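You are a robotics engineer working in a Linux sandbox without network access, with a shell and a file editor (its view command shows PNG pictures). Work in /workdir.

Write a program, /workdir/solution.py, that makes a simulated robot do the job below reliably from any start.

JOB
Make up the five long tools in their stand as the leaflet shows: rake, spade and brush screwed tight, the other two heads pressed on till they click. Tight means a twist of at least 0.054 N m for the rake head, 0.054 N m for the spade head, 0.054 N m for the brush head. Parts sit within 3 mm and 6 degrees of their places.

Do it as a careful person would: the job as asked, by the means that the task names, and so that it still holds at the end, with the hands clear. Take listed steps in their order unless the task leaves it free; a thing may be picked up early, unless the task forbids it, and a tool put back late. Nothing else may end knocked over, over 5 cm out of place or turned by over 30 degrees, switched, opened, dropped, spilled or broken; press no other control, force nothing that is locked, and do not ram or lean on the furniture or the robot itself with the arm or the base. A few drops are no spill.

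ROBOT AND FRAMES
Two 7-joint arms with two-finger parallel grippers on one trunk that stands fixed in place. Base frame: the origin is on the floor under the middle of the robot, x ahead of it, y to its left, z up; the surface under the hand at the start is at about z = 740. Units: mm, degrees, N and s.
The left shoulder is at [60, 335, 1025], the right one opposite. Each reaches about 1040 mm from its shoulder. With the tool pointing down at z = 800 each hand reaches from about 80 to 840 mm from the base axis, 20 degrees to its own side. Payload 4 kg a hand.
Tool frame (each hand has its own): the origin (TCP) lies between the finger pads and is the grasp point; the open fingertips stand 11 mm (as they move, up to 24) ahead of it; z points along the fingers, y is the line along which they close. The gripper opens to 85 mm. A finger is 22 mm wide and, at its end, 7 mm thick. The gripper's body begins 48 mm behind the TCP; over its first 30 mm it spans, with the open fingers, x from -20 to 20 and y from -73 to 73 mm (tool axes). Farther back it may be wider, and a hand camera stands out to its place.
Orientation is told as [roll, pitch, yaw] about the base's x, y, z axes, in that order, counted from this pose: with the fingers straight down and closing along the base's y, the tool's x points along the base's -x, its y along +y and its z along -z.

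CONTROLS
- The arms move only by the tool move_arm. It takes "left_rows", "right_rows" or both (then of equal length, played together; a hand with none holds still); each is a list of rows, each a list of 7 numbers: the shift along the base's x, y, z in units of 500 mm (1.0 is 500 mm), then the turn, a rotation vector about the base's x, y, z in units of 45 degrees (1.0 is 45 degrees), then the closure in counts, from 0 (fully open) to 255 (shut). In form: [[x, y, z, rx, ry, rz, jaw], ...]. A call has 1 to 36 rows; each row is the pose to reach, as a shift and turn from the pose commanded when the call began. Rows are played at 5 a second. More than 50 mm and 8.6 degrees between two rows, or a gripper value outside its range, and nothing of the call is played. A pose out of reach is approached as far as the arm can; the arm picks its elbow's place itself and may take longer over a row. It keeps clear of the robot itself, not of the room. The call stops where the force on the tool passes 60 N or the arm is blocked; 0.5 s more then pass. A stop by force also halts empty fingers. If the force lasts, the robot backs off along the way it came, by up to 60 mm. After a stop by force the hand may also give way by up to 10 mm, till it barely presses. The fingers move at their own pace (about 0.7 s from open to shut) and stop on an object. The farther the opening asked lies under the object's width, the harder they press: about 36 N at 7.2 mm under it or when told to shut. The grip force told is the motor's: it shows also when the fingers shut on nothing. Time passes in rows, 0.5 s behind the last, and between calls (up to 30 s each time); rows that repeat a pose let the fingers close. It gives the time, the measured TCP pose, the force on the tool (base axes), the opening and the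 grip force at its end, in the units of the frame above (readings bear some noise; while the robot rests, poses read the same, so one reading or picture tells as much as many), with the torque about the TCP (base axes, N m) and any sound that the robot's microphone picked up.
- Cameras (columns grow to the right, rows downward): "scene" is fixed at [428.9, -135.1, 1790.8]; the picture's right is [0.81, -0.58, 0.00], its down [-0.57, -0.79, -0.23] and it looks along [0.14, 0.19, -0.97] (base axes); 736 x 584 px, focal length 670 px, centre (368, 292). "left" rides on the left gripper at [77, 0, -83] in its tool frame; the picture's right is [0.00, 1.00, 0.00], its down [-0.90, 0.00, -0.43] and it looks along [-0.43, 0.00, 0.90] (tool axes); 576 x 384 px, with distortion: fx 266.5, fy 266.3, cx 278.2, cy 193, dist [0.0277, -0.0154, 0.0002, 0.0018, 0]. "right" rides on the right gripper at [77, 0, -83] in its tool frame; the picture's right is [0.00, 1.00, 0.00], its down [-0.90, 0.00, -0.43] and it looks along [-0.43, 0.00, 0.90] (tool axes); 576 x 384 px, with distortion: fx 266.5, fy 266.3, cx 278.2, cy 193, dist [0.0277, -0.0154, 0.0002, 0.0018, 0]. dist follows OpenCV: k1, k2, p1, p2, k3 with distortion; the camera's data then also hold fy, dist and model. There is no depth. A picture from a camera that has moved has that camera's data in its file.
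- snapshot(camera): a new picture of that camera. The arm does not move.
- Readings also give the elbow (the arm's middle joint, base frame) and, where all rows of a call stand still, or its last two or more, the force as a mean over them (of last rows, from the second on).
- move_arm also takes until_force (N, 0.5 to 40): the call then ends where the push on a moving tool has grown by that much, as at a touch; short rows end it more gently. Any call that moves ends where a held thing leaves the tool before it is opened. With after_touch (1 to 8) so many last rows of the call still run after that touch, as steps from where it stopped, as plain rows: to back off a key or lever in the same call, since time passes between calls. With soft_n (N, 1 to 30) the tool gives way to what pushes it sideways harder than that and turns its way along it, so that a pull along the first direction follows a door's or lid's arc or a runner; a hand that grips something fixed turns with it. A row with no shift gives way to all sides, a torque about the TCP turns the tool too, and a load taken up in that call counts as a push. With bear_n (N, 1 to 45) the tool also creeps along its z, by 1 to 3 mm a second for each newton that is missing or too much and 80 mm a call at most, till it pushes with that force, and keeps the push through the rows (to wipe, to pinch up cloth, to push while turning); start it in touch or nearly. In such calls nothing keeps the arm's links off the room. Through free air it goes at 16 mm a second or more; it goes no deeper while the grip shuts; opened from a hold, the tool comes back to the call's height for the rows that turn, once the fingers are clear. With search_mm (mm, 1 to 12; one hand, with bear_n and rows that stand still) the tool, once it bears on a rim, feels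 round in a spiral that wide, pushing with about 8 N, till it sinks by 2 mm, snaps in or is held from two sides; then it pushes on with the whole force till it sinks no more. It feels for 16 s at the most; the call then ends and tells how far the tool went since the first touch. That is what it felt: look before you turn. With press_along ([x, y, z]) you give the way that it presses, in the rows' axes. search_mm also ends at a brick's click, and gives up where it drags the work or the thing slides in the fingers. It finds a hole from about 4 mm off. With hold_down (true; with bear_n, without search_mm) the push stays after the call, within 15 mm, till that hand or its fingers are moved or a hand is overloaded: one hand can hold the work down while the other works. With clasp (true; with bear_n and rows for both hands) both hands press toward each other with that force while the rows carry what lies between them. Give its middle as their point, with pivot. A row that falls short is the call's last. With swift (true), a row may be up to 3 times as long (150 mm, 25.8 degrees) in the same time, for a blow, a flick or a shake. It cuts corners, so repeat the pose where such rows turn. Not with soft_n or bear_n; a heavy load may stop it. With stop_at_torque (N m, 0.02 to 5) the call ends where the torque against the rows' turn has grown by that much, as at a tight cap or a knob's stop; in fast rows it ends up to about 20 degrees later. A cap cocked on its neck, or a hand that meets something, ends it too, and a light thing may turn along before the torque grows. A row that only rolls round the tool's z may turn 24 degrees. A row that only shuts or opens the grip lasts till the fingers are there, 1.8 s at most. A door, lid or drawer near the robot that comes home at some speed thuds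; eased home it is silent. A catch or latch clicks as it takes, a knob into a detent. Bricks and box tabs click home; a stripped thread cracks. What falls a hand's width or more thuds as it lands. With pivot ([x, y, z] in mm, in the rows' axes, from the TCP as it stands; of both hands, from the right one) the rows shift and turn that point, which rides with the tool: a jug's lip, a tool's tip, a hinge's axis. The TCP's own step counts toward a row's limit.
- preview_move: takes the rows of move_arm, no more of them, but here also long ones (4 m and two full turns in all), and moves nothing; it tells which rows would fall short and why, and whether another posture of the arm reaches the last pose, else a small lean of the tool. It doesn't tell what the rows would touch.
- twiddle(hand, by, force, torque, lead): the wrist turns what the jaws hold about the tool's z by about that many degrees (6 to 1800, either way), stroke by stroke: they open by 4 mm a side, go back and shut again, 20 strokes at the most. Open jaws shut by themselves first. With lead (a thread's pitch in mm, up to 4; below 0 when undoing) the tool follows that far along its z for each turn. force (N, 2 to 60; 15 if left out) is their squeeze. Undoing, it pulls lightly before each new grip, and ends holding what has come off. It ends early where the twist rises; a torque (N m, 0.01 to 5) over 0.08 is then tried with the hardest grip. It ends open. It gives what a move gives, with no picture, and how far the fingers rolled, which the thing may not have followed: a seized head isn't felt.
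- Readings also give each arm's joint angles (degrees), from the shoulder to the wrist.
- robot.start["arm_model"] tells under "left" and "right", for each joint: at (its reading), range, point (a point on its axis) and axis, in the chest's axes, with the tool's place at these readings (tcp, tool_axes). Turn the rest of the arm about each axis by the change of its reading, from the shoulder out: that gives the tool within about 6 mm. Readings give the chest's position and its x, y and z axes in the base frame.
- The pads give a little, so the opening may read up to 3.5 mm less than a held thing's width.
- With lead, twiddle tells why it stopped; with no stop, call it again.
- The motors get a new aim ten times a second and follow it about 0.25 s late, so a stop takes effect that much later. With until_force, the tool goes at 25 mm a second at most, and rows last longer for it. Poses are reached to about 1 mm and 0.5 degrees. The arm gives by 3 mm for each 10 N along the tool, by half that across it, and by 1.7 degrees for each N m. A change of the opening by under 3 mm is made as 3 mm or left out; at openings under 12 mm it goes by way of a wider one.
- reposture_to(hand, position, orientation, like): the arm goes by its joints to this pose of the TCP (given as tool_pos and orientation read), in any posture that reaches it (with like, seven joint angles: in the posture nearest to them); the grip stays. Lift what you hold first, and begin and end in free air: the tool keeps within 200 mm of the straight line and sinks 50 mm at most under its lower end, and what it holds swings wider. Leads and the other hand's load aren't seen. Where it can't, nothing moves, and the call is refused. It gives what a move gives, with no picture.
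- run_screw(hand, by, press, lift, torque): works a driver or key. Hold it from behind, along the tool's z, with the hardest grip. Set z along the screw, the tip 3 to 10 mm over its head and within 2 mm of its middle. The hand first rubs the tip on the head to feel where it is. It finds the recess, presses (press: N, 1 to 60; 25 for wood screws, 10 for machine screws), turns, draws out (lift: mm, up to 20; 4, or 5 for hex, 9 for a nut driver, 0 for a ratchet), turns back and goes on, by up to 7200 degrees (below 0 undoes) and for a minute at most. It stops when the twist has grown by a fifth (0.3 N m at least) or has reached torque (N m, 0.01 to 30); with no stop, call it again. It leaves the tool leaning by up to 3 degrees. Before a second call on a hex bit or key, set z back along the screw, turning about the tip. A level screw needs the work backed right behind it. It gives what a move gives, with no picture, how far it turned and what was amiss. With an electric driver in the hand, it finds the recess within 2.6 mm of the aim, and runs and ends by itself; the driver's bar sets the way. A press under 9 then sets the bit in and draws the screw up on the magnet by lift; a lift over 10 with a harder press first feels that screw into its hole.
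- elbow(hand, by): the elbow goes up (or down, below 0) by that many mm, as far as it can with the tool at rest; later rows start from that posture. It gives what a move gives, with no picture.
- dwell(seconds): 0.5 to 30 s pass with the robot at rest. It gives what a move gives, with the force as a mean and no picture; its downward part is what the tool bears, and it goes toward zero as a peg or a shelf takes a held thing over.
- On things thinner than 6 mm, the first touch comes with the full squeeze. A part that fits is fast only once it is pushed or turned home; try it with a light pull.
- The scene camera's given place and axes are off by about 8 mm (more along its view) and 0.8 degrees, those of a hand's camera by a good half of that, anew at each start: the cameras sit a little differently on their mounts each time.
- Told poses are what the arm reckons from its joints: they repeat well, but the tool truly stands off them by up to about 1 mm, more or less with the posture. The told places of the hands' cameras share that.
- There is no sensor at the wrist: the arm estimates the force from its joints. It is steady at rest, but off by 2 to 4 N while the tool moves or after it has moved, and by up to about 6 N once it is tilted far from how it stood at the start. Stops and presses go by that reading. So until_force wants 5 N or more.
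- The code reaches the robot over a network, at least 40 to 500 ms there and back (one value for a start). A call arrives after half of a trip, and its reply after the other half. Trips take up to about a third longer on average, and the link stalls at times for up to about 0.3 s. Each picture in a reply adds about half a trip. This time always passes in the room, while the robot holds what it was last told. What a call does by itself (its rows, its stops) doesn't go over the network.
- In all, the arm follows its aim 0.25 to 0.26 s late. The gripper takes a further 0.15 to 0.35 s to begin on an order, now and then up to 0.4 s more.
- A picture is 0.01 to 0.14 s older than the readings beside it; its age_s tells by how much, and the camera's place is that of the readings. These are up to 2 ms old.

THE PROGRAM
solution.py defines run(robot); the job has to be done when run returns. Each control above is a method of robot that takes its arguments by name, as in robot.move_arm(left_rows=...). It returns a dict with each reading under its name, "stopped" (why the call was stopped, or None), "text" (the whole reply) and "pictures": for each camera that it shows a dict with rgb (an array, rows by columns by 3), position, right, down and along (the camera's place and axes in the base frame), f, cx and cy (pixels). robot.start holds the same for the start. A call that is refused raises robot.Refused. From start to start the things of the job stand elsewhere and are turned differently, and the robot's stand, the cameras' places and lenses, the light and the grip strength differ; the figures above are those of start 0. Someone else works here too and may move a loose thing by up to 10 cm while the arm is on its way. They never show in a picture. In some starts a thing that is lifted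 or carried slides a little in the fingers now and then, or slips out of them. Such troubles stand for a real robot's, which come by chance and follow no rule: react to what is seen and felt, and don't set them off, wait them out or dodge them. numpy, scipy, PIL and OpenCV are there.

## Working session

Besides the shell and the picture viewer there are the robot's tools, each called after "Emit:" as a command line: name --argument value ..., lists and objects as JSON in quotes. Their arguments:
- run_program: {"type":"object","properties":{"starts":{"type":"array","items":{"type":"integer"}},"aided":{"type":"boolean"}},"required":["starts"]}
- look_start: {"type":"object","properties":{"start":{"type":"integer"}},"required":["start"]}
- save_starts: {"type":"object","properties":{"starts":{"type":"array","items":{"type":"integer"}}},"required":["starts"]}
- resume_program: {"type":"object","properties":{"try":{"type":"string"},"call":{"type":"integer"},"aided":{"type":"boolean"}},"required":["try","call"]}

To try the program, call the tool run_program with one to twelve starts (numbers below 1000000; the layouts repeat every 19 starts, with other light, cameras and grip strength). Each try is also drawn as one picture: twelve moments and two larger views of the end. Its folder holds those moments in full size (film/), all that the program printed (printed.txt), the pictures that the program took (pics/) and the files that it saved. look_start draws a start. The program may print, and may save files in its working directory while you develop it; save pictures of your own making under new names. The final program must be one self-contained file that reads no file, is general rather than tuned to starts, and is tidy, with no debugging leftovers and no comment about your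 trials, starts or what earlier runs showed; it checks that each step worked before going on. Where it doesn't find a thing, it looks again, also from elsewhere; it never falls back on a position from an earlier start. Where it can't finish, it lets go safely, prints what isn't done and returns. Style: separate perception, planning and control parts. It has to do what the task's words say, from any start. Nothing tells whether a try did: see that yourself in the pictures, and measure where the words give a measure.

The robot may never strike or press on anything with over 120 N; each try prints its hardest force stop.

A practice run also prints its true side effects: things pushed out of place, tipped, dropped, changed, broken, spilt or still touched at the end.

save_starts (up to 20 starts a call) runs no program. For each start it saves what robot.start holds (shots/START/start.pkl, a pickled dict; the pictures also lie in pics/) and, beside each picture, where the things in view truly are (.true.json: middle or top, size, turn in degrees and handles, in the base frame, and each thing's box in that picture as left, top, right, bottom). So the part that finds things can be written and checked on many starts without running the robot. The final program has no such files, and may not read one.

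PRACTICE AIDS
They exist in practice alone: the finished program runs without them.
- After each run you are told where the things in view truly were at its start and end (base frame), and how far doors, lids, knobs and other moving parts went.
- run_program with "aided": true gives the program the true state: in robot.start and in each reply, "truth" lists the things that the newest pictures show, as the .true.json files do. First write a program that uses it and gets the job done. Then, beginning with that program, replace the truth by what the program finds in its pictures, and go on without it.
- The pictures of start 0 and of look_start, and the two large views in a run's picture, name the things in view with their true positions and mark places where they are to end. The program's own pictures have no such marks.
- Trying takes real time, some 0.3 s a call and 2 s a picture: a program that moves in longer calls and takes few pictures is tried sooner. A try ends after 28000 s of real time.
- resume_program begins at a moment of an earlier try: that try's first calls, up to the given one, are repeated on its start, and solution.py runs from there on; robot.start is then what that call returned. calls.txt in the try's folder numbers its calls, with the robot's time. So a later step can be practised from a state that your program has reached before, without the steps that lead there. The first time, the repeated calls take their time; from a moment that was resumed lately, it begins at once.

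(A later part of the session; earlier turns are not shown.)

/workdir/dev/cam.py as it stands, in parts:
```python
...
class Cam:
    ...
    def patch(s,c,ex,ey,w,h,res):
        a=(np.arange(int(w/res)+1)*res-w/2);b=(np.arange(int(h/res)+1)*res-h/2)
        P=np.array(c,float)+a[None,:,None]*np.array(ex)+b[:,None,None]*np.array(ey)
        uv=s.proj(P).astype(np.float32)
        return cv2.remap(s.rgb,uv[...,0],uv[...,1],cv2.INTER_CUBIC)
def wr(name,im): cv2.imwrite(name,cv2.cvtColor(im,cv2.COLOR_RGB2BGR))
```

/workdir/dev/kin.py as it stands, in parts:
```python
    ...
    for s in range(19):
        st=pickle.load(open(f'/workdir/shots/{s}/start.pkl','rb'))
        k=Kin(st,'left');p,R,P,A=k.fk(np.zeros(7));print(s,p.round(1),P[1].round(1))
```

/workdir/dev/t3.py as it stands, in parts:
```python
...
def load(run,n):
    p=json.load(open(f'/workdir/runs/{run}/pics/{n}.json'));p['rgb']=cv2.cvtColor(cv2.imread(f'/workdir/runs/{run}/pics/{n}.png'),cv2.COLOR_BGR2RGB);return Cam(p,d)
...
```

```bash
cd /workdir; cut -c1-400 runs/015_start0/printed.txt
```

```text
 [ 617.5   40.5 1033.8] 590.2 p=[617.6, 40.8, 1034.3] o=[-0.1, -0.1, 69.3] F=[0.3, -1.1, 2.3] T=[0.2, 0.07, 0.12] w=36.8 g=0.0 q=[43, 55, 65, 35, -50, 106, 100] 
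 [ 480.  250. 1050.] 593.8 p=[480.1, 249.8, 1050.5] o=[0.1, -0.2, -179.9] F=[1.0, -2.1, 1.4] T=[0.37, 0.11, 0.11] w=36.8 g=0.0 q=[60, 46, 101, 87, -46, 100, 36] 
    truth tamper head [689.0, -328.0, 751.0] 179.0 83 [735.0, 768.0]
 [ 675.8 -327.   766.5] 603.1 p=[676.1, -327.2, 766.6] o=[0.1, -12.1, 180.0] F=[-1.0, 1.3, 0.3] T=[-0.16, -0.23, 0.13] w=14.0 g=36.1 q=[-5, 69, -17, 44, 16, 81, -7] 
    truth tamper head [692.0, -327.0, 751.0] 180.0 83 [735.0, 768.0]
[-3.75085526  0.         20.39831801] [ 9.44948912e-01  5.71102681e-04 -3.27217401e-01]
 [ 675.8 -327.   966.5] 605.9 p=[676.6, -327.2, 965.2] o=[0.1, -12.2, -180.0] F=[-1.0, 1.9, 0.4] T=[-0.25, -0.19, 0.12] w=14.0 g=35.4 q=[-2, 62, -16, 20, 14, 111, -3] 
    truth tamper head [693.0, -327.0, 950.0] 180.0 83 [934.0, 966.0]
 [ 560. -150. 1000.] 608.8 p=[560.6, -150.3, 999.2] o=[-0.3, 30.0, 174.9] F=[-0.1, 1.9, -0.6] T=[-0.03, -0.15, -0.15] w=14.0 g=36.2 q=[23, 18, -8, 103, 31, 38, -56] 
 [ 560. -120. 1000.] 611.7 p=[560.2, -119.4, 999.3] o=[0.1, 70.7, 175.1] F=[0.7, 1.5, -0.5] T=[0.18, 0.04, -0.07] w=14.0 g=35.9 q=[51, 28, 4, 130, 118, 57, -161] 
 [589.  -66.7 979.2] 613.6 p=[589.5, -67.1, 979.3] o=[0.0, 70.7, 174.9] F=[-0.2, 0.6, -0.6] T=[-0.14, -0.2, -0.06] w=14.0 g=35.6 q=[53, 35, 3, 120, 114, 57, -157] 
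 [589.  -66.7 924.2] 615.5 p=[589.2, -67.6, 923.9] o=[0.1, 70.7, 175.0] F=[0.7, 1.1, 0.0] T=[0.07, 0.09, -0.07] w=14.0 g=35.8 q=[53, 44, 3, 121, 119, 61, -167] 
 fine [588.8 -65.9 924.5] 616.6 p=[588.3, -66.8, 924.2] o=[0.0, 70.7, 174.9] F=[1.6, 0.6, -0.4] T=[0.1, 0.1, -0.04] w=14.0 g=35.8 q=[53, 44, 3, 121, 119, 61, -167] 
    truth tamper head [605.0, -68.0, 939.0] 175.0 1 [918.0, 960.0]
    truth blue tool handle [607.0, -69.0, 830.0] -95.0 0 [750.0, 910.0]
 [588.8 -65.9 909.5] 619.3 p=[589.0, -66.5, 916.1] o=[-0.6, 71.5, 174.3] F=[1.9, 1.6, 1.3] T=[0.19, -0.03, -0.15] w=14.0 g=35.9 q=[52, 45, 3, 121, 120, 63, -169] ["stopped in row 8 (right hand): the force on the tool changed by as much as was asked; the commanded pose now lies on the row's line, as far along as the tool got"]
    truth tamper head [606.0, -68.0, 931.0] 175.0 0 [910.0, 952.0]
    truth blue tool handle [608.0, -69.0, 830.0] -95.0 0 [750.0, 910.0]
 [589.  -66.5 916.1] 621.6 p=[589.8, -66.1, 916.1] o=[-0.7, 71.4, 174.2] F=[-0.3, 1.6, 4.5] T=[0.12, -0.3, -0.18] w=14.0 g=35.8 q=[52, 45, 3, 121, 120, 62, -168] 
6 None ['stopped', 'text', 'time_s', 'hardest press of base, trunk or arm so far', 'stops so far', 'truth', 'pictures']
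    truth tamper head [606.0, -68.0, 931.0] 175.0 0 [910.0, 952.0]
    truth blue tool handle [608.0, -69.0, 830.0] -95.0 1 [750.0, 910.0]
 [589.8 -66.1 916.1] 623.8 p=[590.3, -65.6, 915.5] o=[-1.7, 72.1, 173.1] F=[-0.1, -0.2, 13.4] T=[0.14, -0.1, 0.01] w=14.0 g=35.8 q=[52, 46, 3, 121, 120, 63, -170] 
12 None ['stopped', 'text', 'time_s', 'hardest press of base, trunk or arm so far', 'stops so far', 'truth', 'pictures']
    truth tamper head [607.0, -67.0, 930.0] 175.0 1 [909.0, 952.0]
    truth blue tool handle [608.0, -69.0, 830.0] -95.0 1 [750.0, 910.0]
 [590.3 -65.6 915.5] 626.1 p=[590.8, -66.4, 915.1] o=[-2.1, 72.5, 172.7] F=[1.2, 0.2, 18.5] T=[0.11, -0.02, -0.08] w=14.0 g=35.7 q=[52, 46, 3, 121, 120, 64, -170] 
18 None ['stopped', 'text', 'time_s', 'hardest press of base, trunk or arm so far', 'stops so far', 'truth', 'pictures']
    truth tamper head [607.0, -68.0, 930.0] 175.0 1 [909.0, 952.0]
    truth blue tool handle [609.0, -69.0, 830.0] -95.0 1 [750.0, 910.0]
 [590.8 -66.4 915.1] 628.3 p=[590.7, -66.2, 901.7] o=[-2.1, 72.2, 172.7] F=[-0.6, 2.7, 17.4] T=[0.11, -0.15, -0.11] w=13.6 g=36.0 q=[52, 48, 2, 121, 121, 65, -172] ['heard: snap']
25 None ['stopped', 'text', 'time_s', 'heard', 'hardest press of base, trunk or arm so far', 'stops so far', 'truth', 'pictures']
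    truth tamper head [606.0, -68.0, 921.0] 173.0 5 [898.0, 943.0]
    truth blue tool handle [607.0, -68.0, 830.0] -95.0 0 [750.0, 910.0]
 [590.7 -66.2 901.7] 630.6 p=[592.1, -67.3, 886.1] o=[-0.8, 73.3, 174.0] F=[-0.2, 0.9, 26.8] T=[-0.23, -0.37, -0.14] w=8.1 g=36.3 q=[52, 52, 2, 120, 122, 67, -174] 
32 None ['stopped', 'text', 'time_s', 'hardest press of base, trunk or arm so far', 'stops so far', 'truth', 'pictures']
    truth tamper head [610.0, -69.0, 920.0] 173.0 1 [899.0, 942.0]
    truth blue tool handle [608.0, -69.0, 830.0] -94.0 1 [750.0, 910.0]
 [592.1 -67.3 886.1] 634.0 p=[593.1, -67.5, 885.9] o=[-0.7, 73.2, 174.1] F=[1.2, 0.8, 0.1] T=[0.0, 0.07, -0.05] w=30.4 g=0.0 q=[52, 52, 2, 120, 122, 67, -174] 
    truth tamper head [607.0, -69.0, 921.0] 172.0 0 [900.0, 942.0]
    truth blue tool handle [607.0, -69.0, 830.0] -95.0 0 [750.0, 910.0]
 [545.  -63.2 902.5] 636.9 p=[541.7, -62.9, 884.7] o=[0.1, 71.2, 175.2] F=[1.2, 0.4, 0.2] T=[0.06, 0.1, 0.19] w=30.4 g=0.1 q=[57, 50, 0, 125, 117, 69, -175] 
    truth tamper head [607.0, -69.0, 921.0] 172.0 0 [900.0, 942.0]
    truth blue tool handle [607.0, -69.0, 830.0] -95.0 0 [750.0, 910.0]
 [ 540. -200.  980.] 639.7 p=[540.5, -198.4, 979.2] o=[0.1, 71.3, 175.3] F=[0.9, 1.8, 1.6] T=[0.05, 0.25, -0.04] w=30.4 g=0.1 q=[36, 30, -5, 144, 133, 68, -173] 
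 [ 540. -200.  980.] 644.4 p=[539.6, -199.2, 979.9] o=[-0.1, -0.1, 180.0] F=[0.2, 0.5, -0.3] T=[-0.03, -0.02, 0.01] w=30.4 g=0.0 q=[-6, 33, -36, 80, 19, 73, -31] 
    truth wiper head [544.0, -318.0, 748.0] 98.0 90 [740.0, 756.0]
 [ 528.8 -319.1  766.5] 653.4 p=[528.4, -318.2, 766.4] o=[0.0, -12.3, -172.2] F=[-0.8, 1.3, 1.1] T=[-0.26, -0.15, 0.22] w=14.0 g=35.6 q=[-14, 54, -29, 87, 28, 60, -16] 
    truth wiper head [545.0, -316.0, 748.0] 98.0 89 [740.0, 757.0]
[-3.1430202   0.         20.23401909] [ 0.97703962 -0.00349065 -0.21302909]
 [ 528.8 -319.1  966.5] 655.6 p=[528.6, -317.7, 966.6] o=[0.0, -12.2, -172.2] F=[-0.1, 1.9, 1.7] T=[-0.27, -0.07, 0.02] w=14.0 g=35.8 q=[-16, 39, -34, 74, 20, 86, -10] 
    truth wiper head [545.0, -315.0, 948.0] 98.0 89 [940.0, 956.0]
 [ 560. -150. 1000.] 658.1 p=[559.8, -148.7, 999.4] o=[-0.3, 29.9, 174.9] F=[-0.2, 0.9, 0.7] T=[-0.23, -0.11, -0.01] w=14.0 g=36.3 q=[16, 18, -17, 103, 36, 40, -60] 
 [ 560. -120. 1000.] 661.1 p=[560.0, -118.4, 1000.4] o=[-0.9, 77.8, 174.3] F=[0.0, 2.1, 0.8] T=[0.14, 0.17, -0.18] w=14.0 g=36.1 q=[47, 35, -4, 132, 122, 72, -168] 
 [ 584.  -120.9  976.4] 662.2 p=[583.7, -120.7, 975.6] o=[-0.5, 77.7, 174.6] F=[0.0, 1.3, 0.0] T=[0.06, -0.07, -0.02] w=14.0 g=35.8 q=[44, 39, -3, 130, 126, 73, -170] 
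 [ 584.  -120.9  921.4] 664.1 p=[583.9, -119.8, 921.5] o=[-0.8, 77.8, 174.4] F=[0.0, 1.0, 0.8] T=[0.07, 0.22, -0.09] w=14.0 g=35.8 q=[41, 49, -8, 130, 129, 81, -176] 
 fine [ 584.  -122.1  921.3] 665.2 p=[584.4, -120.9, 920.9] o=[1.1, 77.5, 175.8] F=[0.6, 0.9, 0.7] T=[0.07, 0.13, -0.03] w=14.0 g=35.5 q=[40, 50, -10, 129, 128, 82, -174] 
    truth wiper head [602.0, -122.0, 938.0] 84.0 1 [914.0, 961.0]
    truth white tool handle [603.0, -123.0, 830.0] -95.0 0 [750.0, 910.0]
 [ 584.  -122.1  906.3] 667.8 p=[584.2, -120.9, 912.4] o=[0.7, 77.8, 175.3] F=[-1.7, 1.7, -0.3] T=[0.22, -0.13, -0.14] w=14.0 g=35.6 q=[34, 52, -17, 129, 129, 88, -172] ["stopped in row 8 (right hand): the force on the tool changed by as much as was asked; the commanded pose now lies on the row's line, as far along as the tool got"]
    truth wiper head [602.0, -122.0, 929.0] 84.0 1 [906.0, 953.0]
    truth white tool handle [602.0, -123.0, 830.0] -95.0 0 [750.0, 910.0]
 [ 584.2 -120.9  912.4] 670.1 p=[584.8, -120.7, 911.5] o=[-1.4, 78.1, 173.2] F=[0.4, 0.9, 6.1] T=[0.23, -0.1, 0.05] w=14.0 g=35.6 q=[34, 53, -17, 129, 129, 89, -172] 
6 None ['stopped', 'text', 'time_s', 'hardest press of base, trunk or arm so far', 'stops so far', 'truth', 'pictures']
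    truth wiper head [602.0, -122.0, 929.0] 84.0 1 [905.0, 952.0]
    truth white tool handle [603.0, -123.0, 830.0] -95.0 0 [750.0, 910.0]
 [ 584.8 -120.7  911.5] 672.3 p=[585.0, -121.0, 910.3] o=[-2.0, 78.5, 172.6] F=[-0.1, 0.7, 11.8] T=[0.2, -0.02, 0.1] w=14.0 g=35.7 q=[34, 54, -17, 129, 129, 89, -173] 
12 None ['stopped', 'text', 'time_s', 'hardest press of base, trunk or arm so far', 'stops so far', 'truth', 'pictures']
    truth wiper head [603.0, -123.0, 927.0] 84.0 1 [904.0, 951.0]
    truth white tool handle [603.0, -123.0, 830.0] -95.0 0 [750.0, 910.0]
 [ 585.  -121.   910.3] 674.6 p=[585.4, -120.4, 905.1] o=[-2.7, 78.8, 171.9] F=[-0.7, 0.9, 15.1] T=[0.11, -0.32, 0.02] w=14.0 g=35.6 q=[34, 55, -16, 128, 130, 90, -173] ['heard: snap']
18 None ['stopped', 'text', 'time_s', 'heard', 'hardest press of base, trunk or arm so far', 'stops so far', 'truth', 'pictures']
    truth wiper head [603.0, -122.0, 922.0] 84.0 2 [899.0, 946.0]
    truth white tool handle [603.0, -123.0, 830.0] -95.0 1 [750.0, 910.0]
 [ 585.4 -120.4  905.1] 676.8 p=[586.4, -120.0, 904.0] o=[-3.7, 79.6, 170.8] F=[0.3, 0.4, 24.7] T=[0.05, -0.32, 0.02] w=14.0 g=35.9 q=[35, 56, -16, 128, 130, 91, -174] 
25 None ['stopped', 'text', 'time_s', 'hardest press of base, trunk or arm so far', 'stops so far', 'truth', 'pictures']
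    truth wiper head [604.0, -122.0, 922.0] 84.0 1 [899.0, 945.0]
    truth white tool handle [604.0, -123.0, 830.0] -95.0 1 [749.0, 910.0]
 [ 586.4 -120.   904. ] 679.1 p=[586.6, -119.8, 894.0] o=[-3.9, 79.8, 170.7] F=[-0.5, 1.7, 25.3] T=[0.04, -0.27, -0.14] w=14.0 g=35.9 q=[35, 58, -16, 128, 130, 92, -175] 
32 None ['stopped', 'text', 'time_s', 'hardest press of base, trunk or arm so far', 'stops so far', 'truth', 'pictures']
    truth wiper head [604.0, -122.0, 922.0] 84.0 1 [899.0, 945.0]
    truth white tool handle [603.0, -123.0, 830.0] -95.0 1 [749.0, 910.0]
 [ 586.6 -119.8  894. ] 682.1 p=[586.6, -119.9, 893.5] o=[-3.8, 79.9, 170.8] F=[0.7, 1.5, 0.6] T=[0.05, 0.08, -0.21] w=30.4 g=0.2 q=[35, 58, -16, 128, 130, 93, -175] 
    truth wiper head [602.0, -124.0, 923.0] 84.0 0 [900.0, 946.0]
    truth white tool handle [602.0, -124.0, 830.0] -95.0 0 [750.0, 910.0]
 [ 537.9 -115.5  904.7] 685.0 p=[535.3, -116.4, 888.4] o=[1.4, 77.5, 176.4] F=[-0.2, 0.7, 0.8] T=[0.17, 0.04, -0.05] w=30.4 g=0.1 q=[35, 60, -25, 133, 125, 101, -175] 
    truth wiper head [602.0, -124.0, 923.0] 84.0 0 [900.0, 946.0]
    truth white tool handle [602.0, -124.0, 830.0] -95.0 0 [750.0, 910.0]
 [ 540. -200.  980.] 686.8 p=[539.7, -200.4, 980.2] o=[1.4, 77.5, 176.5] F=[0.1, 1.7, 0.5] T=[0.11, 0.11, -0.06] w=30.4 g=0.1 q=[20, 41, -28, 145, 131, 93, -170] 
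 [ 540. -200.  980.] 690.4 p=[539.6, -200.2, 980.1] o=[0.1, -0.1, 179.7] F=[-0.9, 1.3, -1.4] T=[-0.27, -0.26, 0.06] w=30.4 g=0.1 q=[-19, 44, -66, 80, 40, 82, -47] 
    truth brush head [572.0, -188.0, 747.0] 147.0 89 [738.0, 756.0]
 [ 585.7 -173.1  849.6] 700.1 p=[586.4, -175.0, 850.3] o=[1.5, 4.4, -123.5] F=[0.3, 2.9, 8.0] T=[0.12, -0.24, -0.06] w=0.0 g=25.5 q=[-18, 62, -72, 84, 62, 73, -2] 
    truth brush head [572.0, -188.0, 747.0] 147.0 89 [738.0, 756.0]
[-46.81769549   0.         100.53432717] [ 0.99701479 -0.01073174  0.07646138]
 [ 564.7 -198.2  966.5] 702.1 p=[564.2, -201.7, 963.5] o=[1.6, 3.4, -123.5] F=[-0.6, 0.9, 0.5] T=[-0.18, -0.12, -0.05] w=0.0 g=25.2 q=[-22, 53, -79, 80, 53, 84, 3] 
    truth brush head [572.0, -188.0, 747.0] 147.0 89 [738.0, 756.0]
 [ 560. -150. 1000.] 705.0 p=[559.7, -153.4, 997.7] o=[0.3, 28.0, 174.7] F=[-0.7, 1.5, 0.2] T=[-0.19, -0.21, -0.01] w=0.0 g=26.1 q=[-14, 32, -64, 100, 60, 59, -78] 
 [ 560. -120. 1000.] 707.8 p=[559.2, -122.6, 997.5] o=[-179.4, 87.4, -4.8] F=[0.4, 2.6, 1.8] T=[0.16, 0.28, -0.28] w=0.0 g=26.2 q=[34, 53, -22, 133, 127, 108, -172] 
 [ 509.1   -4.3 1008. ] 710.1 p=[509.9, -7.8, 1006.2] o=[-179.2, 87.6, -4.6] F=[1.2, 0.7, 0.6] T=[0.05, 0.09, -0.04] w=0.0 g=25.8 q=[50, 53, -25, 119, 114, 107, -163] 
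 [509.1  -4.3 953. ] 712.0 p=[509.3, -8.0, 950.6] o=[-179.2, 87.5, -4.5] F=[0.2, 2.6, 0.5] T=[0.35, 0.13, -0.21] w=0.0 g=25.9 q=[54, 60, -20, 118, 113, 107, -170] 
 fine [ 5.089e+02 -5.000e-01  9.554e+02] 713.1 p=[508.7, -4.3, 952.8] o=[-178.9, 85.8, -3.8] F=[0.0, 1.3, 0.3] T=[0.13, 0.06, -0.08] w=0.0 g=25.2 q=[54, 61, -19, 117, 114, 108, -171] 
    truth brush head [572.0, -188.0, 747.0] 147.0 89 [738.0, 756.0]
    truth green tool handle [612.0, -14.0, 830.0] -95.0 0 [750.0, 910.0]
 [ 5.089e+02 -5.000e-01  9.404e+02] 715.8 p=[508.7, -4.7, 938.5] o=[-179.0, 85.7, -3.9] F=[2.1, 1.9, 1.3] T=[0.17, 0.26, -0.1] w=0.0 g=25.5 q=[55, 63, -18, 116, 114, 109, -172] 
    truth brush head [572.0, -188.0, 747.0] 147.0 89 [738.0, 756.0]
    truth green tool handle [612.0, -14.0, 830.0] -95.0 0 [750.0, 910.0]
 [508.7  -4.7 938.5] 718.0 p=[508.5, -4.8, 928.8] o=[-178.7, 85.7, -3.6] F=[-0.1, 2.2, 0.0] T=[0.14, 0.16, -0.2] w=0.0 g=25.0 q=[55, 65, -18, 116, 114, 109, -173] 
6 None ['stopped', 'text', 'time_s', 'hardest press of base, trunk or arm so far', 'stops so far', 'truth', 'pictures']
    truth brush head [572.0, -188.0, 747.0] 147.0 89 [738.0, 756.0]
    truth green tool handle [612.0, -14.0, 830.0] -95.0 0 [750.0, 910.0]
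 [508.5  -4.8 928.8] 720.9 p=[508.5, -4.9, 929.0] o=[-178.9, 85.8, -3.8] F=[-0.1, 2.2, -0.1] T=[0.13, 0.14, -0.2] w=29.9 g=0.0 q=[55, 65, -18, 116, 114, 109, -173] 
    truth brush head [572.0, -188.0, 747.0] 147.0 89 [738.0, 756.0]
    truth green tool handle [612.0, -14.0, 830.0] -95.0 0 [750.0, 910.0]
 [ 4.588e+02 -5.000e-01  9.250e+02] 724.5 p=[458.3, 0.3, 924.7] o=[-178.8, 85.8, -3.7] F=[-0.6, 1.4, -0.6] T=[0.16, 0.0, 0.05] w=29.9 g=0.1 q=[57, 67, -25, 118, 108, 117, -176] 
    truth brush head [572.0, -188.0, 747.0] 147.0 89 [738.0, 756.0]
    truth green tool handle [612.0, -14.0, 830.0] -95.0 0 [750.0, 910.0]
 [ 540. -200.  980.] 725.8 p=[464.1, -9.3, 928.9] o=[174.9, 86.0, -10.5] F=[-0.3, 1.8, 0.6] T=[0.15, 0.1, -0.03] w=29.9 g=0.2 q=[55, 67, -26, 119, 109, 117, -175] ['right hand out of reach, approached as far as the arm can: row 1 (row 1: joint 6, 7 at its end (1 is at the shoulder); short by 25.0 mm and 0.0 degrees)']
 [464.1  -9.3 928.9] 729.6 p=[464.2, -9.2, 928.0] o=[-0.4, 0.1, 179.8] F=[0.1, 0.8, 1.2] T=[-0.16, 0.06, 0.14] w=29.9 g=0.0 q=[6, 50, -65, 81, 45, 77, -73] 
```

View /workdir/dev/m0.png

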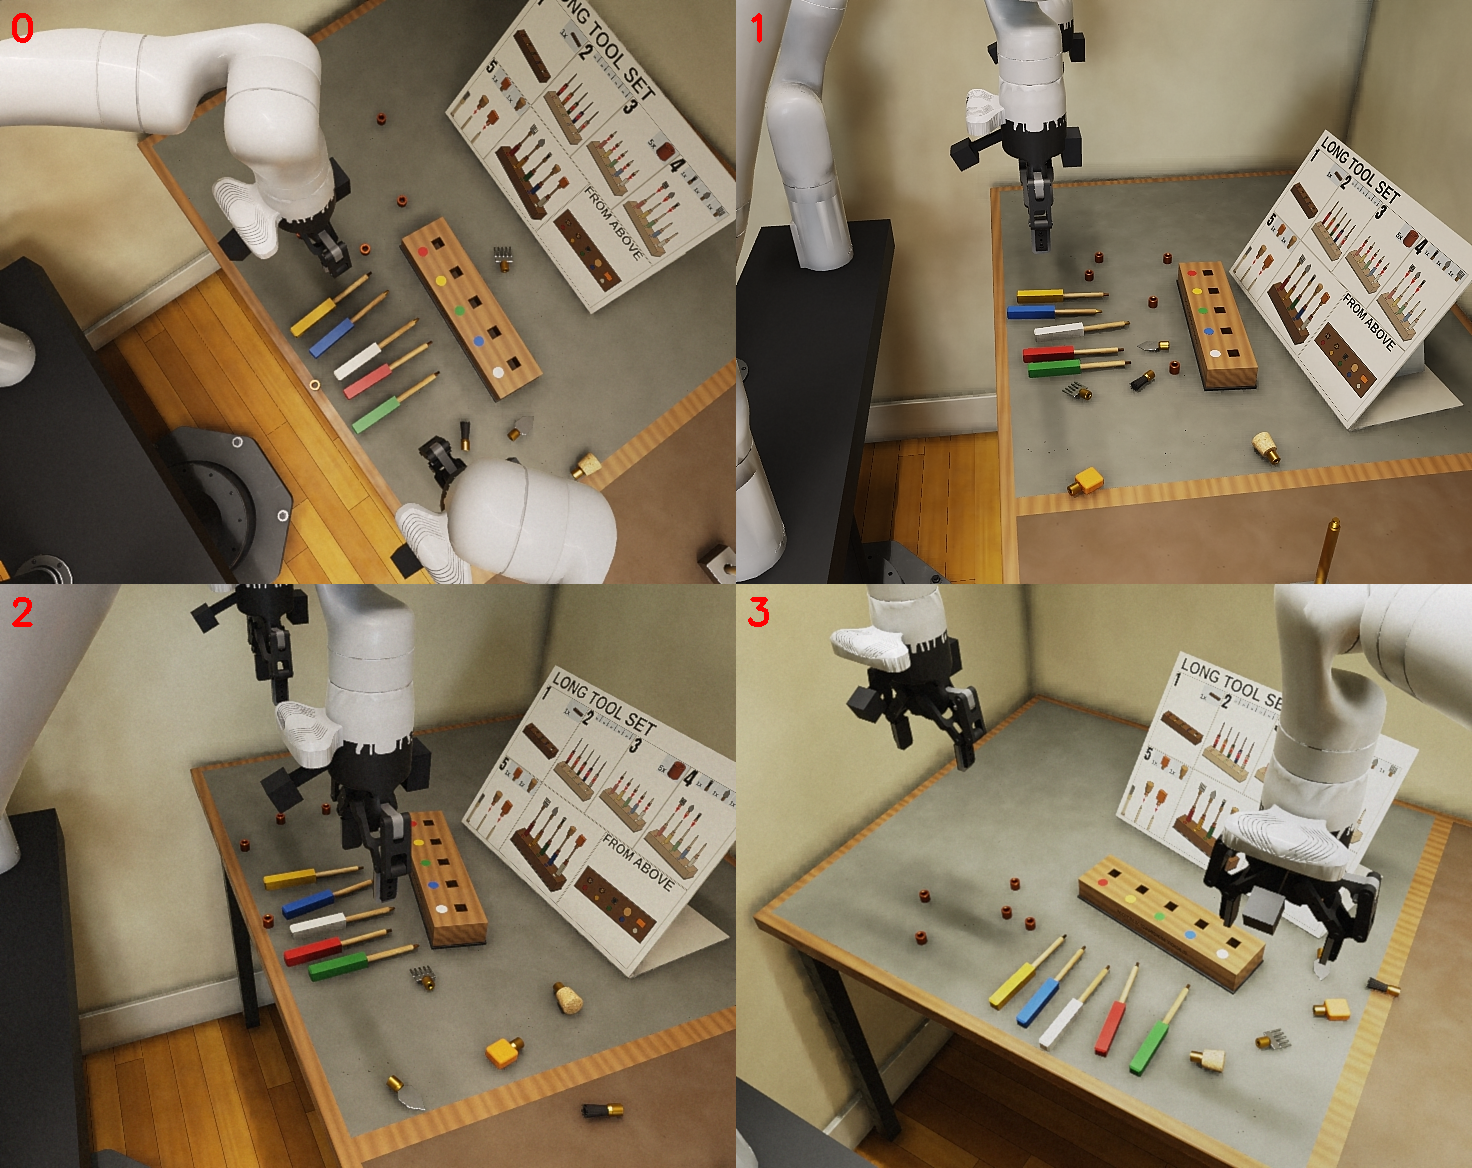

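```bash
cd /workdir; cat dev/tab.py; python3 dev/tab.py | head -80; python3 - <<'EOF'
import pickle,json
st=pickle.load(open('shots/0/start.pkl','rb'))
print(st.keys()); print(st['text'][:3000]); print(st['arm_model']['left'])
print(open('shots/0/pics/000_scene.true.json').read()[:1500])
EOF
```

```text
import json,glob
for s in range(19):
    t=json.load(open(f'shots/{s}/pics/000_scene.true.json'))
    print('---',s)
    for x in t['things']:
        print('  %-20s'%x['name'],x['centre'],x['size'],x['yaw'],x['tilt'],x['foot_top_z'],[k for k in x if k not in('name','centre','size','yaw','tilt','foot_top_z','box')] or '')
--- 0
  tool stand           [697.0, -33.0, 761.0] [294.0, 80.0, 42.0] -96.0 0 [740.0, 782.0] 
  red tool handle      [540.0, -37.0, 748.0] [16.0, 16.0, 160.0] -94.0 90 [740.0, 756.0] 
  ferrule              [721.0, 176.0, 747.0] [16.0, 16.0, 15.0] -27.0 0 [740.0, 755.0] 
  yellow tool handle   [529.0, 101.0, 748.0] [16.0, 16.0, 160.0] -86.0 90 [740.0, 756.0] 
  ferrule              [782.0, 318.0, 747.0] [16.0, 16.0, 15.0] -53.0 0 [740.0, 755.0] 
  green tool handle    [520.0, -84.0, 748.0] [16.0, 16.0, 160.0] -92.0 90 [740.0, 756.0] 
  ferrule              [431.0, 9.0, 747.0] [16.0, 16.0, 15.0] -123.0 0 [740.0, 755.0] 
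  blue tool handle     [533.0, 58.0, 748.0] [16.0, 16.0, 160.0] -85.0 90 [740.0, 756.0] 
  ferrule              [622.0, 143.0, 747.0] [16.0, 16.0, 15.0] -64.0 0 [740.0, 755.0] 
  white tool handle    [545.0, 0.0, 748.0] [16.0, 16.0, 160.0] -90.0 90 [740.0, 756.0] 
  ferrule              [553.0, 227.0, 747.0] [16.0, 16.0, 15.0] 42.0 0 [740.0, 755.0] 
  rake head            [797.0, -1.0, 745.0] [28.0, 14.0, 44.0] 146.0 101 [734.0, 756.0] 
  spade head           [652.0, -228.0, 745.0] [24.0, 14.0, 52.0] 94.0 99 [734.0, 756.0] 
  brush head           [572.0, -188.0, 747.0] [15.0, 15.0, 40.0] 147.0 89 [738.0, 756.0] 
  tamper head          [689.0, -328.0, 751.0] [27.0, 27.0, 42.0] 179.0 83 [735.0, 768.0] 
  wiper head           [544.0, -318.0, 748.0] [28.0, 16.0, 46.0] 98.0 90 [740.0, 756.0] 
--- 1
  tool stand           [724.0, 23.0, 761.0] [294.0, 80.0, 42.0] -93.0 0 [740.0, 782.0] 
  red tool handle      [489.0, -15.0, 748.0] [16.0, 16.0, 160.0] -91.0 90 [740.0, 756.0] 
  ferrule              [538.0, 200.0, 747.0] [16.0, 16.0, 15.0] 92.0 0 [740.0, 755.0] 
  yellow tool handle   [486.0, 142.0, 748.0] [16.0, 16.0, 160.0] -94.0 90 [740.0, 756.0] 
  ferrule              [564.0, 257.0, 747.0] [16.0, 16.0, 15.0] -106.0 0 [740.0, 755.0] 
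  green tool handle    [495.0, -50.0, 748.0] [16.0, 16.0, 160.0] -90.0 90 [740.0, 756.0] 
  ferrule              [690.0, 238.0, 747.0] [16.0, 16.0, 15.0] -83.0 0 [740.0, 755.0] 
  blue tool handle     [468.0, 96.0, 748.0] [16.0, 16.0, 160.0] -96.0 90 [740.0, 756.0] 
  ferrule              [638.0, 104.0, 747.0] [16.0, 16.0, 15.0] 179.0 0 [740.0, 755.0] 
  white tool handle    [510.0, 43.0, 748.0] [16.0, 16.0, 160.0] -84.0 90 [740.0, 756.0] 
  ferrule              [640.0, -71.0, 747.0] [16.0, 16.0, 15.0] -22.0 0 [740.0, 755.0] 
  rake head            [487.0, -102.0, 745.0] [28.0, 14.0, 44.0] -141.0 101 [734.0, 756.0] 
  spade head           [617.0, -10.0, 745.0] [24.0, 14.0, 52.0] -105.0 99 [734.0, 756.0] 
  brush head           [587.0, -92.0, 747.0] [15.0, 15.0, 40.0] 125.0 89 [738.0, 756.0] 
  tamper head          [731.0, -260.0, 751.0] [27.0, 27.0, 42.0] -74.0 83 [735.0, 768.0] 
  wiper head           [476.0, -284.0, 748.0] [28.0, 16.0, 46.0] 119.0 90 [740.0, 756.0] 
--- 2
  tool stand           [714.0, 27.0, 761.0] [294.0, 80.0, 42.0] -103.0 0 [740.0, 782.0] 
  red tool handle      [522.0, -60.0, 748.0] [16.0, 16.0, 160.0] -88.0 90 [740.0, 756.0] 
  ferrule              [441.0, 23.0, 747.0] [16.0, 16.0, 15.0] -166.0 0 [740.0, 755.0] 
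  yellow tool handle   [538.0, 102.0, 748.0] [16.0, 16.0, 160.0] -95.0 90 [740.0, 756.0] 
  ferrule              [532.0, 279.0, 747.0] [16.0, 16.0, 15.0] -116.0 0 [740.0, 755.0] 
  green tool handle    [545.0, -100.0, 748.0] [16.0, 16.0, 160.0] -90.0 90 [740.0, 756.0] 
  ferrule              [700.0, 294.0, 747.0] [16.0, 16.0, 15.0] -55.0 0 [740.0, 755.0] 
  blue tool handle     [546.0, 45.0, 748.0] [16.0, 16.0, 160.0] -80.0 90 [740.0, 756.0] 
  ferrule              [454.0, 221.0, 747.0] [16.0, 16.0, 15.0] 166.0 0 [740.0, 755.0] 
  white tool handle    [545.0, -14.0, 748.0] [16.0, 16.0, 160.0] -90.0 90 [740.0, 756.0] 
  ferrule              [617.0, 282.0, 747.0] [16.0, 16.0, 15.0] -66.0 0 [740.0, 755.0] 
  rake head            [608.0, -155.0, 745.0] [28.0, 14.0, 44.0] 174.0 101 [734.0, 756.0] 
  spade head           [512.0, -315.0, 745.0] [24.0, 14.0, 52.0] 27.0 99 [734.0, 756.0] 
  brush head           [706.0, -412.0, 747.0] [15.0, 15.0, 40.0] 68.0 89 [738.0, 756.0] 
  tamper head          [761.0, -256.0, 751.0] [27.0, 27.0, 42.0] 84.0 83 [735.0, 768.0] 
  wiper head           [647.0, -303.0, 748.0] [28.0, 16.0, 46.0] -77.0 90 [740.0, 756.0] 
--- 3
  tool stand           [659.0, 61.0, 761.0] [294.0, 80.0, 42.0] -101.0 0 [740.0, 782.0] 
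  red tool handle      [493.0, 50.0, 748.0] [16.0, 16.0, 160.0] -80.0 90 [740.0, 756.0] 
  ferrule              [559.0, 241.0, 747.0] [16.0, 16.0, 15.0] 118.0 0 [740.0, 755.0] 
  yellow tool handle   [487.0, 191.0, 748.0] [16.0, 16.0, 160.0] -96.0 90 [740.0, 756.0] 
  ferrule              [619.0, 311.0, 747.0] [16.0, 16.0, 15.0] 87.0 0 [740.0, 755.0] 
  green tool handle    [492.0, -16.0, 748.0] [16.0, 16.0, 160.0] -91.0 90 [740.0, 756.0] 
  ferrule              [526.0, 419.0, 747.0] [16.0, 16.0, 15.0] -45.0 0 [740.0, 755.0] 
  blue tool handle     [481.0, 148.0, 748.0] [16.0, 16.0, 160.0] -92.0 90 [740.0, 756.0] 
  ferrule              [455.0, 365.0, 747.0] [16.0, 16.0, 15.0] 161.0 0 [740.0, 755.0] 
  white tool handle    [466.0, 101.0, 748.0] [16.0, 16.0, 160.0] -93.0 90 [740.0, 756.0] 
  ferrule              [560.0, 286.0, 747.0] [16.0, 16.0, 15.0] -10.0 0 [740.0, 755.0] 
  rake head            [545.0, -148.0, 745.0] [28.0, 14.0, 44.0] 50.0 101 [734.0, 756.0] 
  spade head           [701.0, -166.0, 745.0] [24.0, 14.0, 52.0] -72.0 99 [734.0, 756.0] 
  brush head           [702.0, -254.0, 747.0] [15.0, 15.0, 40.0] -170.0 89 [738.0, 756.0] 
  tamper head          [473.0, -87.0, 751.0] [27.0, 27.0, 42.0] 103.0 83 [735.0, 768.0] 
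  wiper head           [628.0, -201.0, 748.0] [28.0, 16.0, 46.0] 31.0 90 [740.0, 756.0] 
--- 4
  tool stand           [712.0, 35.0, 761.0] [294.0, 80.0, 42.0] -90.0 0 [740.0, 782.0] 
  red tool handle      [560.0, -53.0, 748.0] [16.0, 16.0, 160.0] -89.0 90 [740.0, 756.0] 
  ferrule              [534.0, -100.0, 747.0] [16.0, 16.0, 15.0] -25.0 0 [740.0, 755.0] 
  yellow tool handle   [574.0, 102.0, 748.0] [16.0, 16.0, 160.0] -76.0 90 [740.0, 756.0] 
  ferrule              [445.0, 275.0, 747.0] [16.0, 16.0, 15.0] 68.0 0 [740.0, 755.0] 
  green tool handle    [610.0, -145.0, 748.0] [16.0, 16.0, 160.0] -93.0 90 [740.0, 756.0] 
  ferrule              [735.0, 268.0, 747.0] [16.0, 16.0, 15.0] 99.0 0 [740.0, 755.0] 
  blue tool handle     [558.0, 48.0, 748.0] [16.0, 16.0, 160.0] -91.0 90 [740.0, 756.0] 
  ferrule              [658.0, 244.0, 747.0] [16.0, 16.0, 15.0] -159.0 0 [740.0, 755.0] 
  white tool handle    [531.0, -1.0, 748.0] [16.0, 16.0, 160.0] -91.0 90 [740.0, 756.0] 
  ferrule              [521.0, 227.0, 747.0] [16.0, 16.0, 15.0] -40.0 0 [740.0, 755.0] 
dict_keys(['stopped', 'text', 'time_s', 'left_tool_pos', 'left_orientation', 'left_wrist_force', 'left_torque', 'left_gripper_width', 'left_grasp_force', 'left_joint angles', 'left_elbow', 'right_tool_pos', 'right_orientation', 'right_wrist_force', 'right_torque', 'right_gripper_width', 'right_grasp_force', 'right_joint angles', 'right_elbow', 'chest position', 'chest axes', 'pictures', 'arm_model'])
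time_s: 0.0
left_tool_pos: [529.1, 124.2, 1023.9]
left_orientation: [0.0, 0.0, 0.0]
left_wrist_force: [0.0, 0.0, 0.0]
left_torque: [0.0, 0.0, 0.0]
left_gripper_width: 85.1
left_grasp_force: 0.0
left_joint angles: [4.8, 32.9, -34.0, 71.1, 17.9, 81.1, 142.8]
left_elbow: [284.9, 318.3, 1380.2]
right_tool_pos: [493.9, -227.4, 1020.2]
right_orientation: [0.1, -0.1, 0.0]
right_wrist_force: [0.0, 0.0, 0.0]
right_torque: [0.0, 0.0, 0.0]
right_gripper_width: 85.1
right_grasp_force: 0.1
right_joint angles: [-23.3, 31.4, -59.7, 85.3, 27.2, 78.9, 142.0]
right_elbow: [254.0, -423.0, 1387.1]
chest position: [0.1, 0.0, 1024.8]
chest axes: [[1.0, 0.0, 0.0], [0.0, 1.0, 0.0], [0.0, 0.0, 1.0]]
{'at': [4.79, 32.91, -34.02, 71.12, 17.91, 81.08, 142.78], 'range': [[-175.0, 175.0], [-126.0, 126.0], [-175.0, 175.0], [2.0, 145.0], [-175.0, 175.0], [-117.0, 117.0], [-175.0, 175.0]], 'point': [[60.0, 330.0, -128.4], [60.5, 335.4, 0.0], [174.9, 332.2, 176.6], [285.4, 317.6, 355.2], [446.0, 188.1, 324.9], [529.2, 124.7, 308.6], [529.2, 124.5, 141.1]], 'axis': [[0.0, 0.0, -1.0], [0.0835, 0.9965, 0.0], [0.5414, -0.0454, 0.8395], [0.5373, 0.7867, -0.304], [0.7871, -0.5972, -0.1545], [0.6045, 0.7966, -0.0002], [0.0003, -0.0005, -1.0]], 'slides': [False, False, False, False, False, False, False], 'tcp': [529.2, 124.4, -0.9], 'tool_axes': [[-1.0, -0.0005, -0.0003], [-0.0005, 1.0, -0.0005], [0.0003, -0.0005, -1.0]]}
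{"time_s": 0.0, "things": [{"name": "tool stand", "centre": [697.0, -33.0, 761.0], "size": [294.0, 80.0, 42.0], "yaw": -96.0, "tilt": 0, "foot_top_z": [740.0, 782.0], "box": [399, 217, 543, 403]}, {"name": "red tool handle", "centre": [540.0, -37.0, 748.0], "size": [16.0, 16.0, 160.0], "yaw": -94.0, "tilt": 90, "foot_top_z": [740.0, 756.0], "box": [343, 341, 433, 400]}, {"name": "ferrule", "centre": [721.0, 176.0, 747.0], "size": [16.0, 16.0, 15.0], "yaw": -27.0, "tilt": 0, "foot_top_z": [740.0, 755.0], "box": [397, 195, 407, 208]}, {"name": "yellow tool handle", "centre": [529.0, 101.0, 748.0], "size": [16.0, 16.0, 160.0], "yaw": -86.0, "tilt": 90, "foot_top_z": [740.0, 756.0], "box": [291, 271, 372, 338]}, {"name": "ferrule", "centre": [782.0, 318.0, 747.0], "size": [16.0, 16.0, 15.0], "yaw": -53.0, "tilt": 0, "foot_top_z": [740.0, 755.0], "box": [377, 113, 386, 126]}, {"name": "green tool handle", "centre": [520.0, -84.0, 748.0], "size": [16.0, 16.0, 160.0], "yaw": -92.0, "tilt": 90, "foot_top_z": [740.0, 756.0], "box": [352, 371, 440, 434]}, {"name": "ferrule", "centre": [431.0, 9.0, 747.0], "size": [16.0, 16.0, 15.0], "yaw": -123.0, "tilt": 0, "foot_top_z": [740.0, 755.0], "box": [310, 380, 321, 391]}, {"name": "blue tool handle", "centre": [533.0, 58.0, 748.0], "size": [16.0, 16.0, 160.0], "yaw": -85.0, "tilt": 90, "foot_top_z": [740.0, 756.0], "box": [309, 290, 390, 359]}, {"name": "ferrule", "centre": [622.0, 143.0, 747.0], "size": [16.0, 16.0, 15.0], "yaw": -64.0, "tException ignored on flushing sys.stdout:
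BrokenPipeError: [Errno 32] Broken pipe
```

```bash
cd /workdir; cat > dev/ortho.py <<'EOF'
import sys;sys.path.insert(0,'/workdir/dev')
from cam import *
import json
ims=[]
for s in range(19):
    st=pickle.load(open(f'shots/{s}/start.pkl','rb'))
    C=Cam(st['pictures']['scene'])
    res=2.6
    # image: rows = -x, cols = -y
    im=C.patch([700,50,740],[0,-1,0],[-1,0,0],1300,900,res).copy()
    def px(x,y): return (int((700-y)/res),int((1150-x)/res))
    for y in range(-600,701,100):
        cv2.line(im,px(250,y),px(1150,y),(0,255,255) if y in(0,500) else (90,90,160),1)
    for x in range(300,1101,100):
        cv2.line(im,px(x,-600),px(x,700),(0,255,255) if x in(400,800) else (90,90,160),1)
    cv2.putText(im,str(s),(5,25),0,0.9,(255,0,0),2)
    ims.append(im)
ims.append(ims[0]*0)
for j in range(2):
    M=np.vstack([np.hstack((ims+[ims[0]*0]*5)[j*12+r*3:j*12+r*3+3]) for r in range(4 if j==0 else 3)])
    wr(f'dev/o{j}.png',M)
EOF
python3 dev/ortho.py
```

```text
(no output)
```

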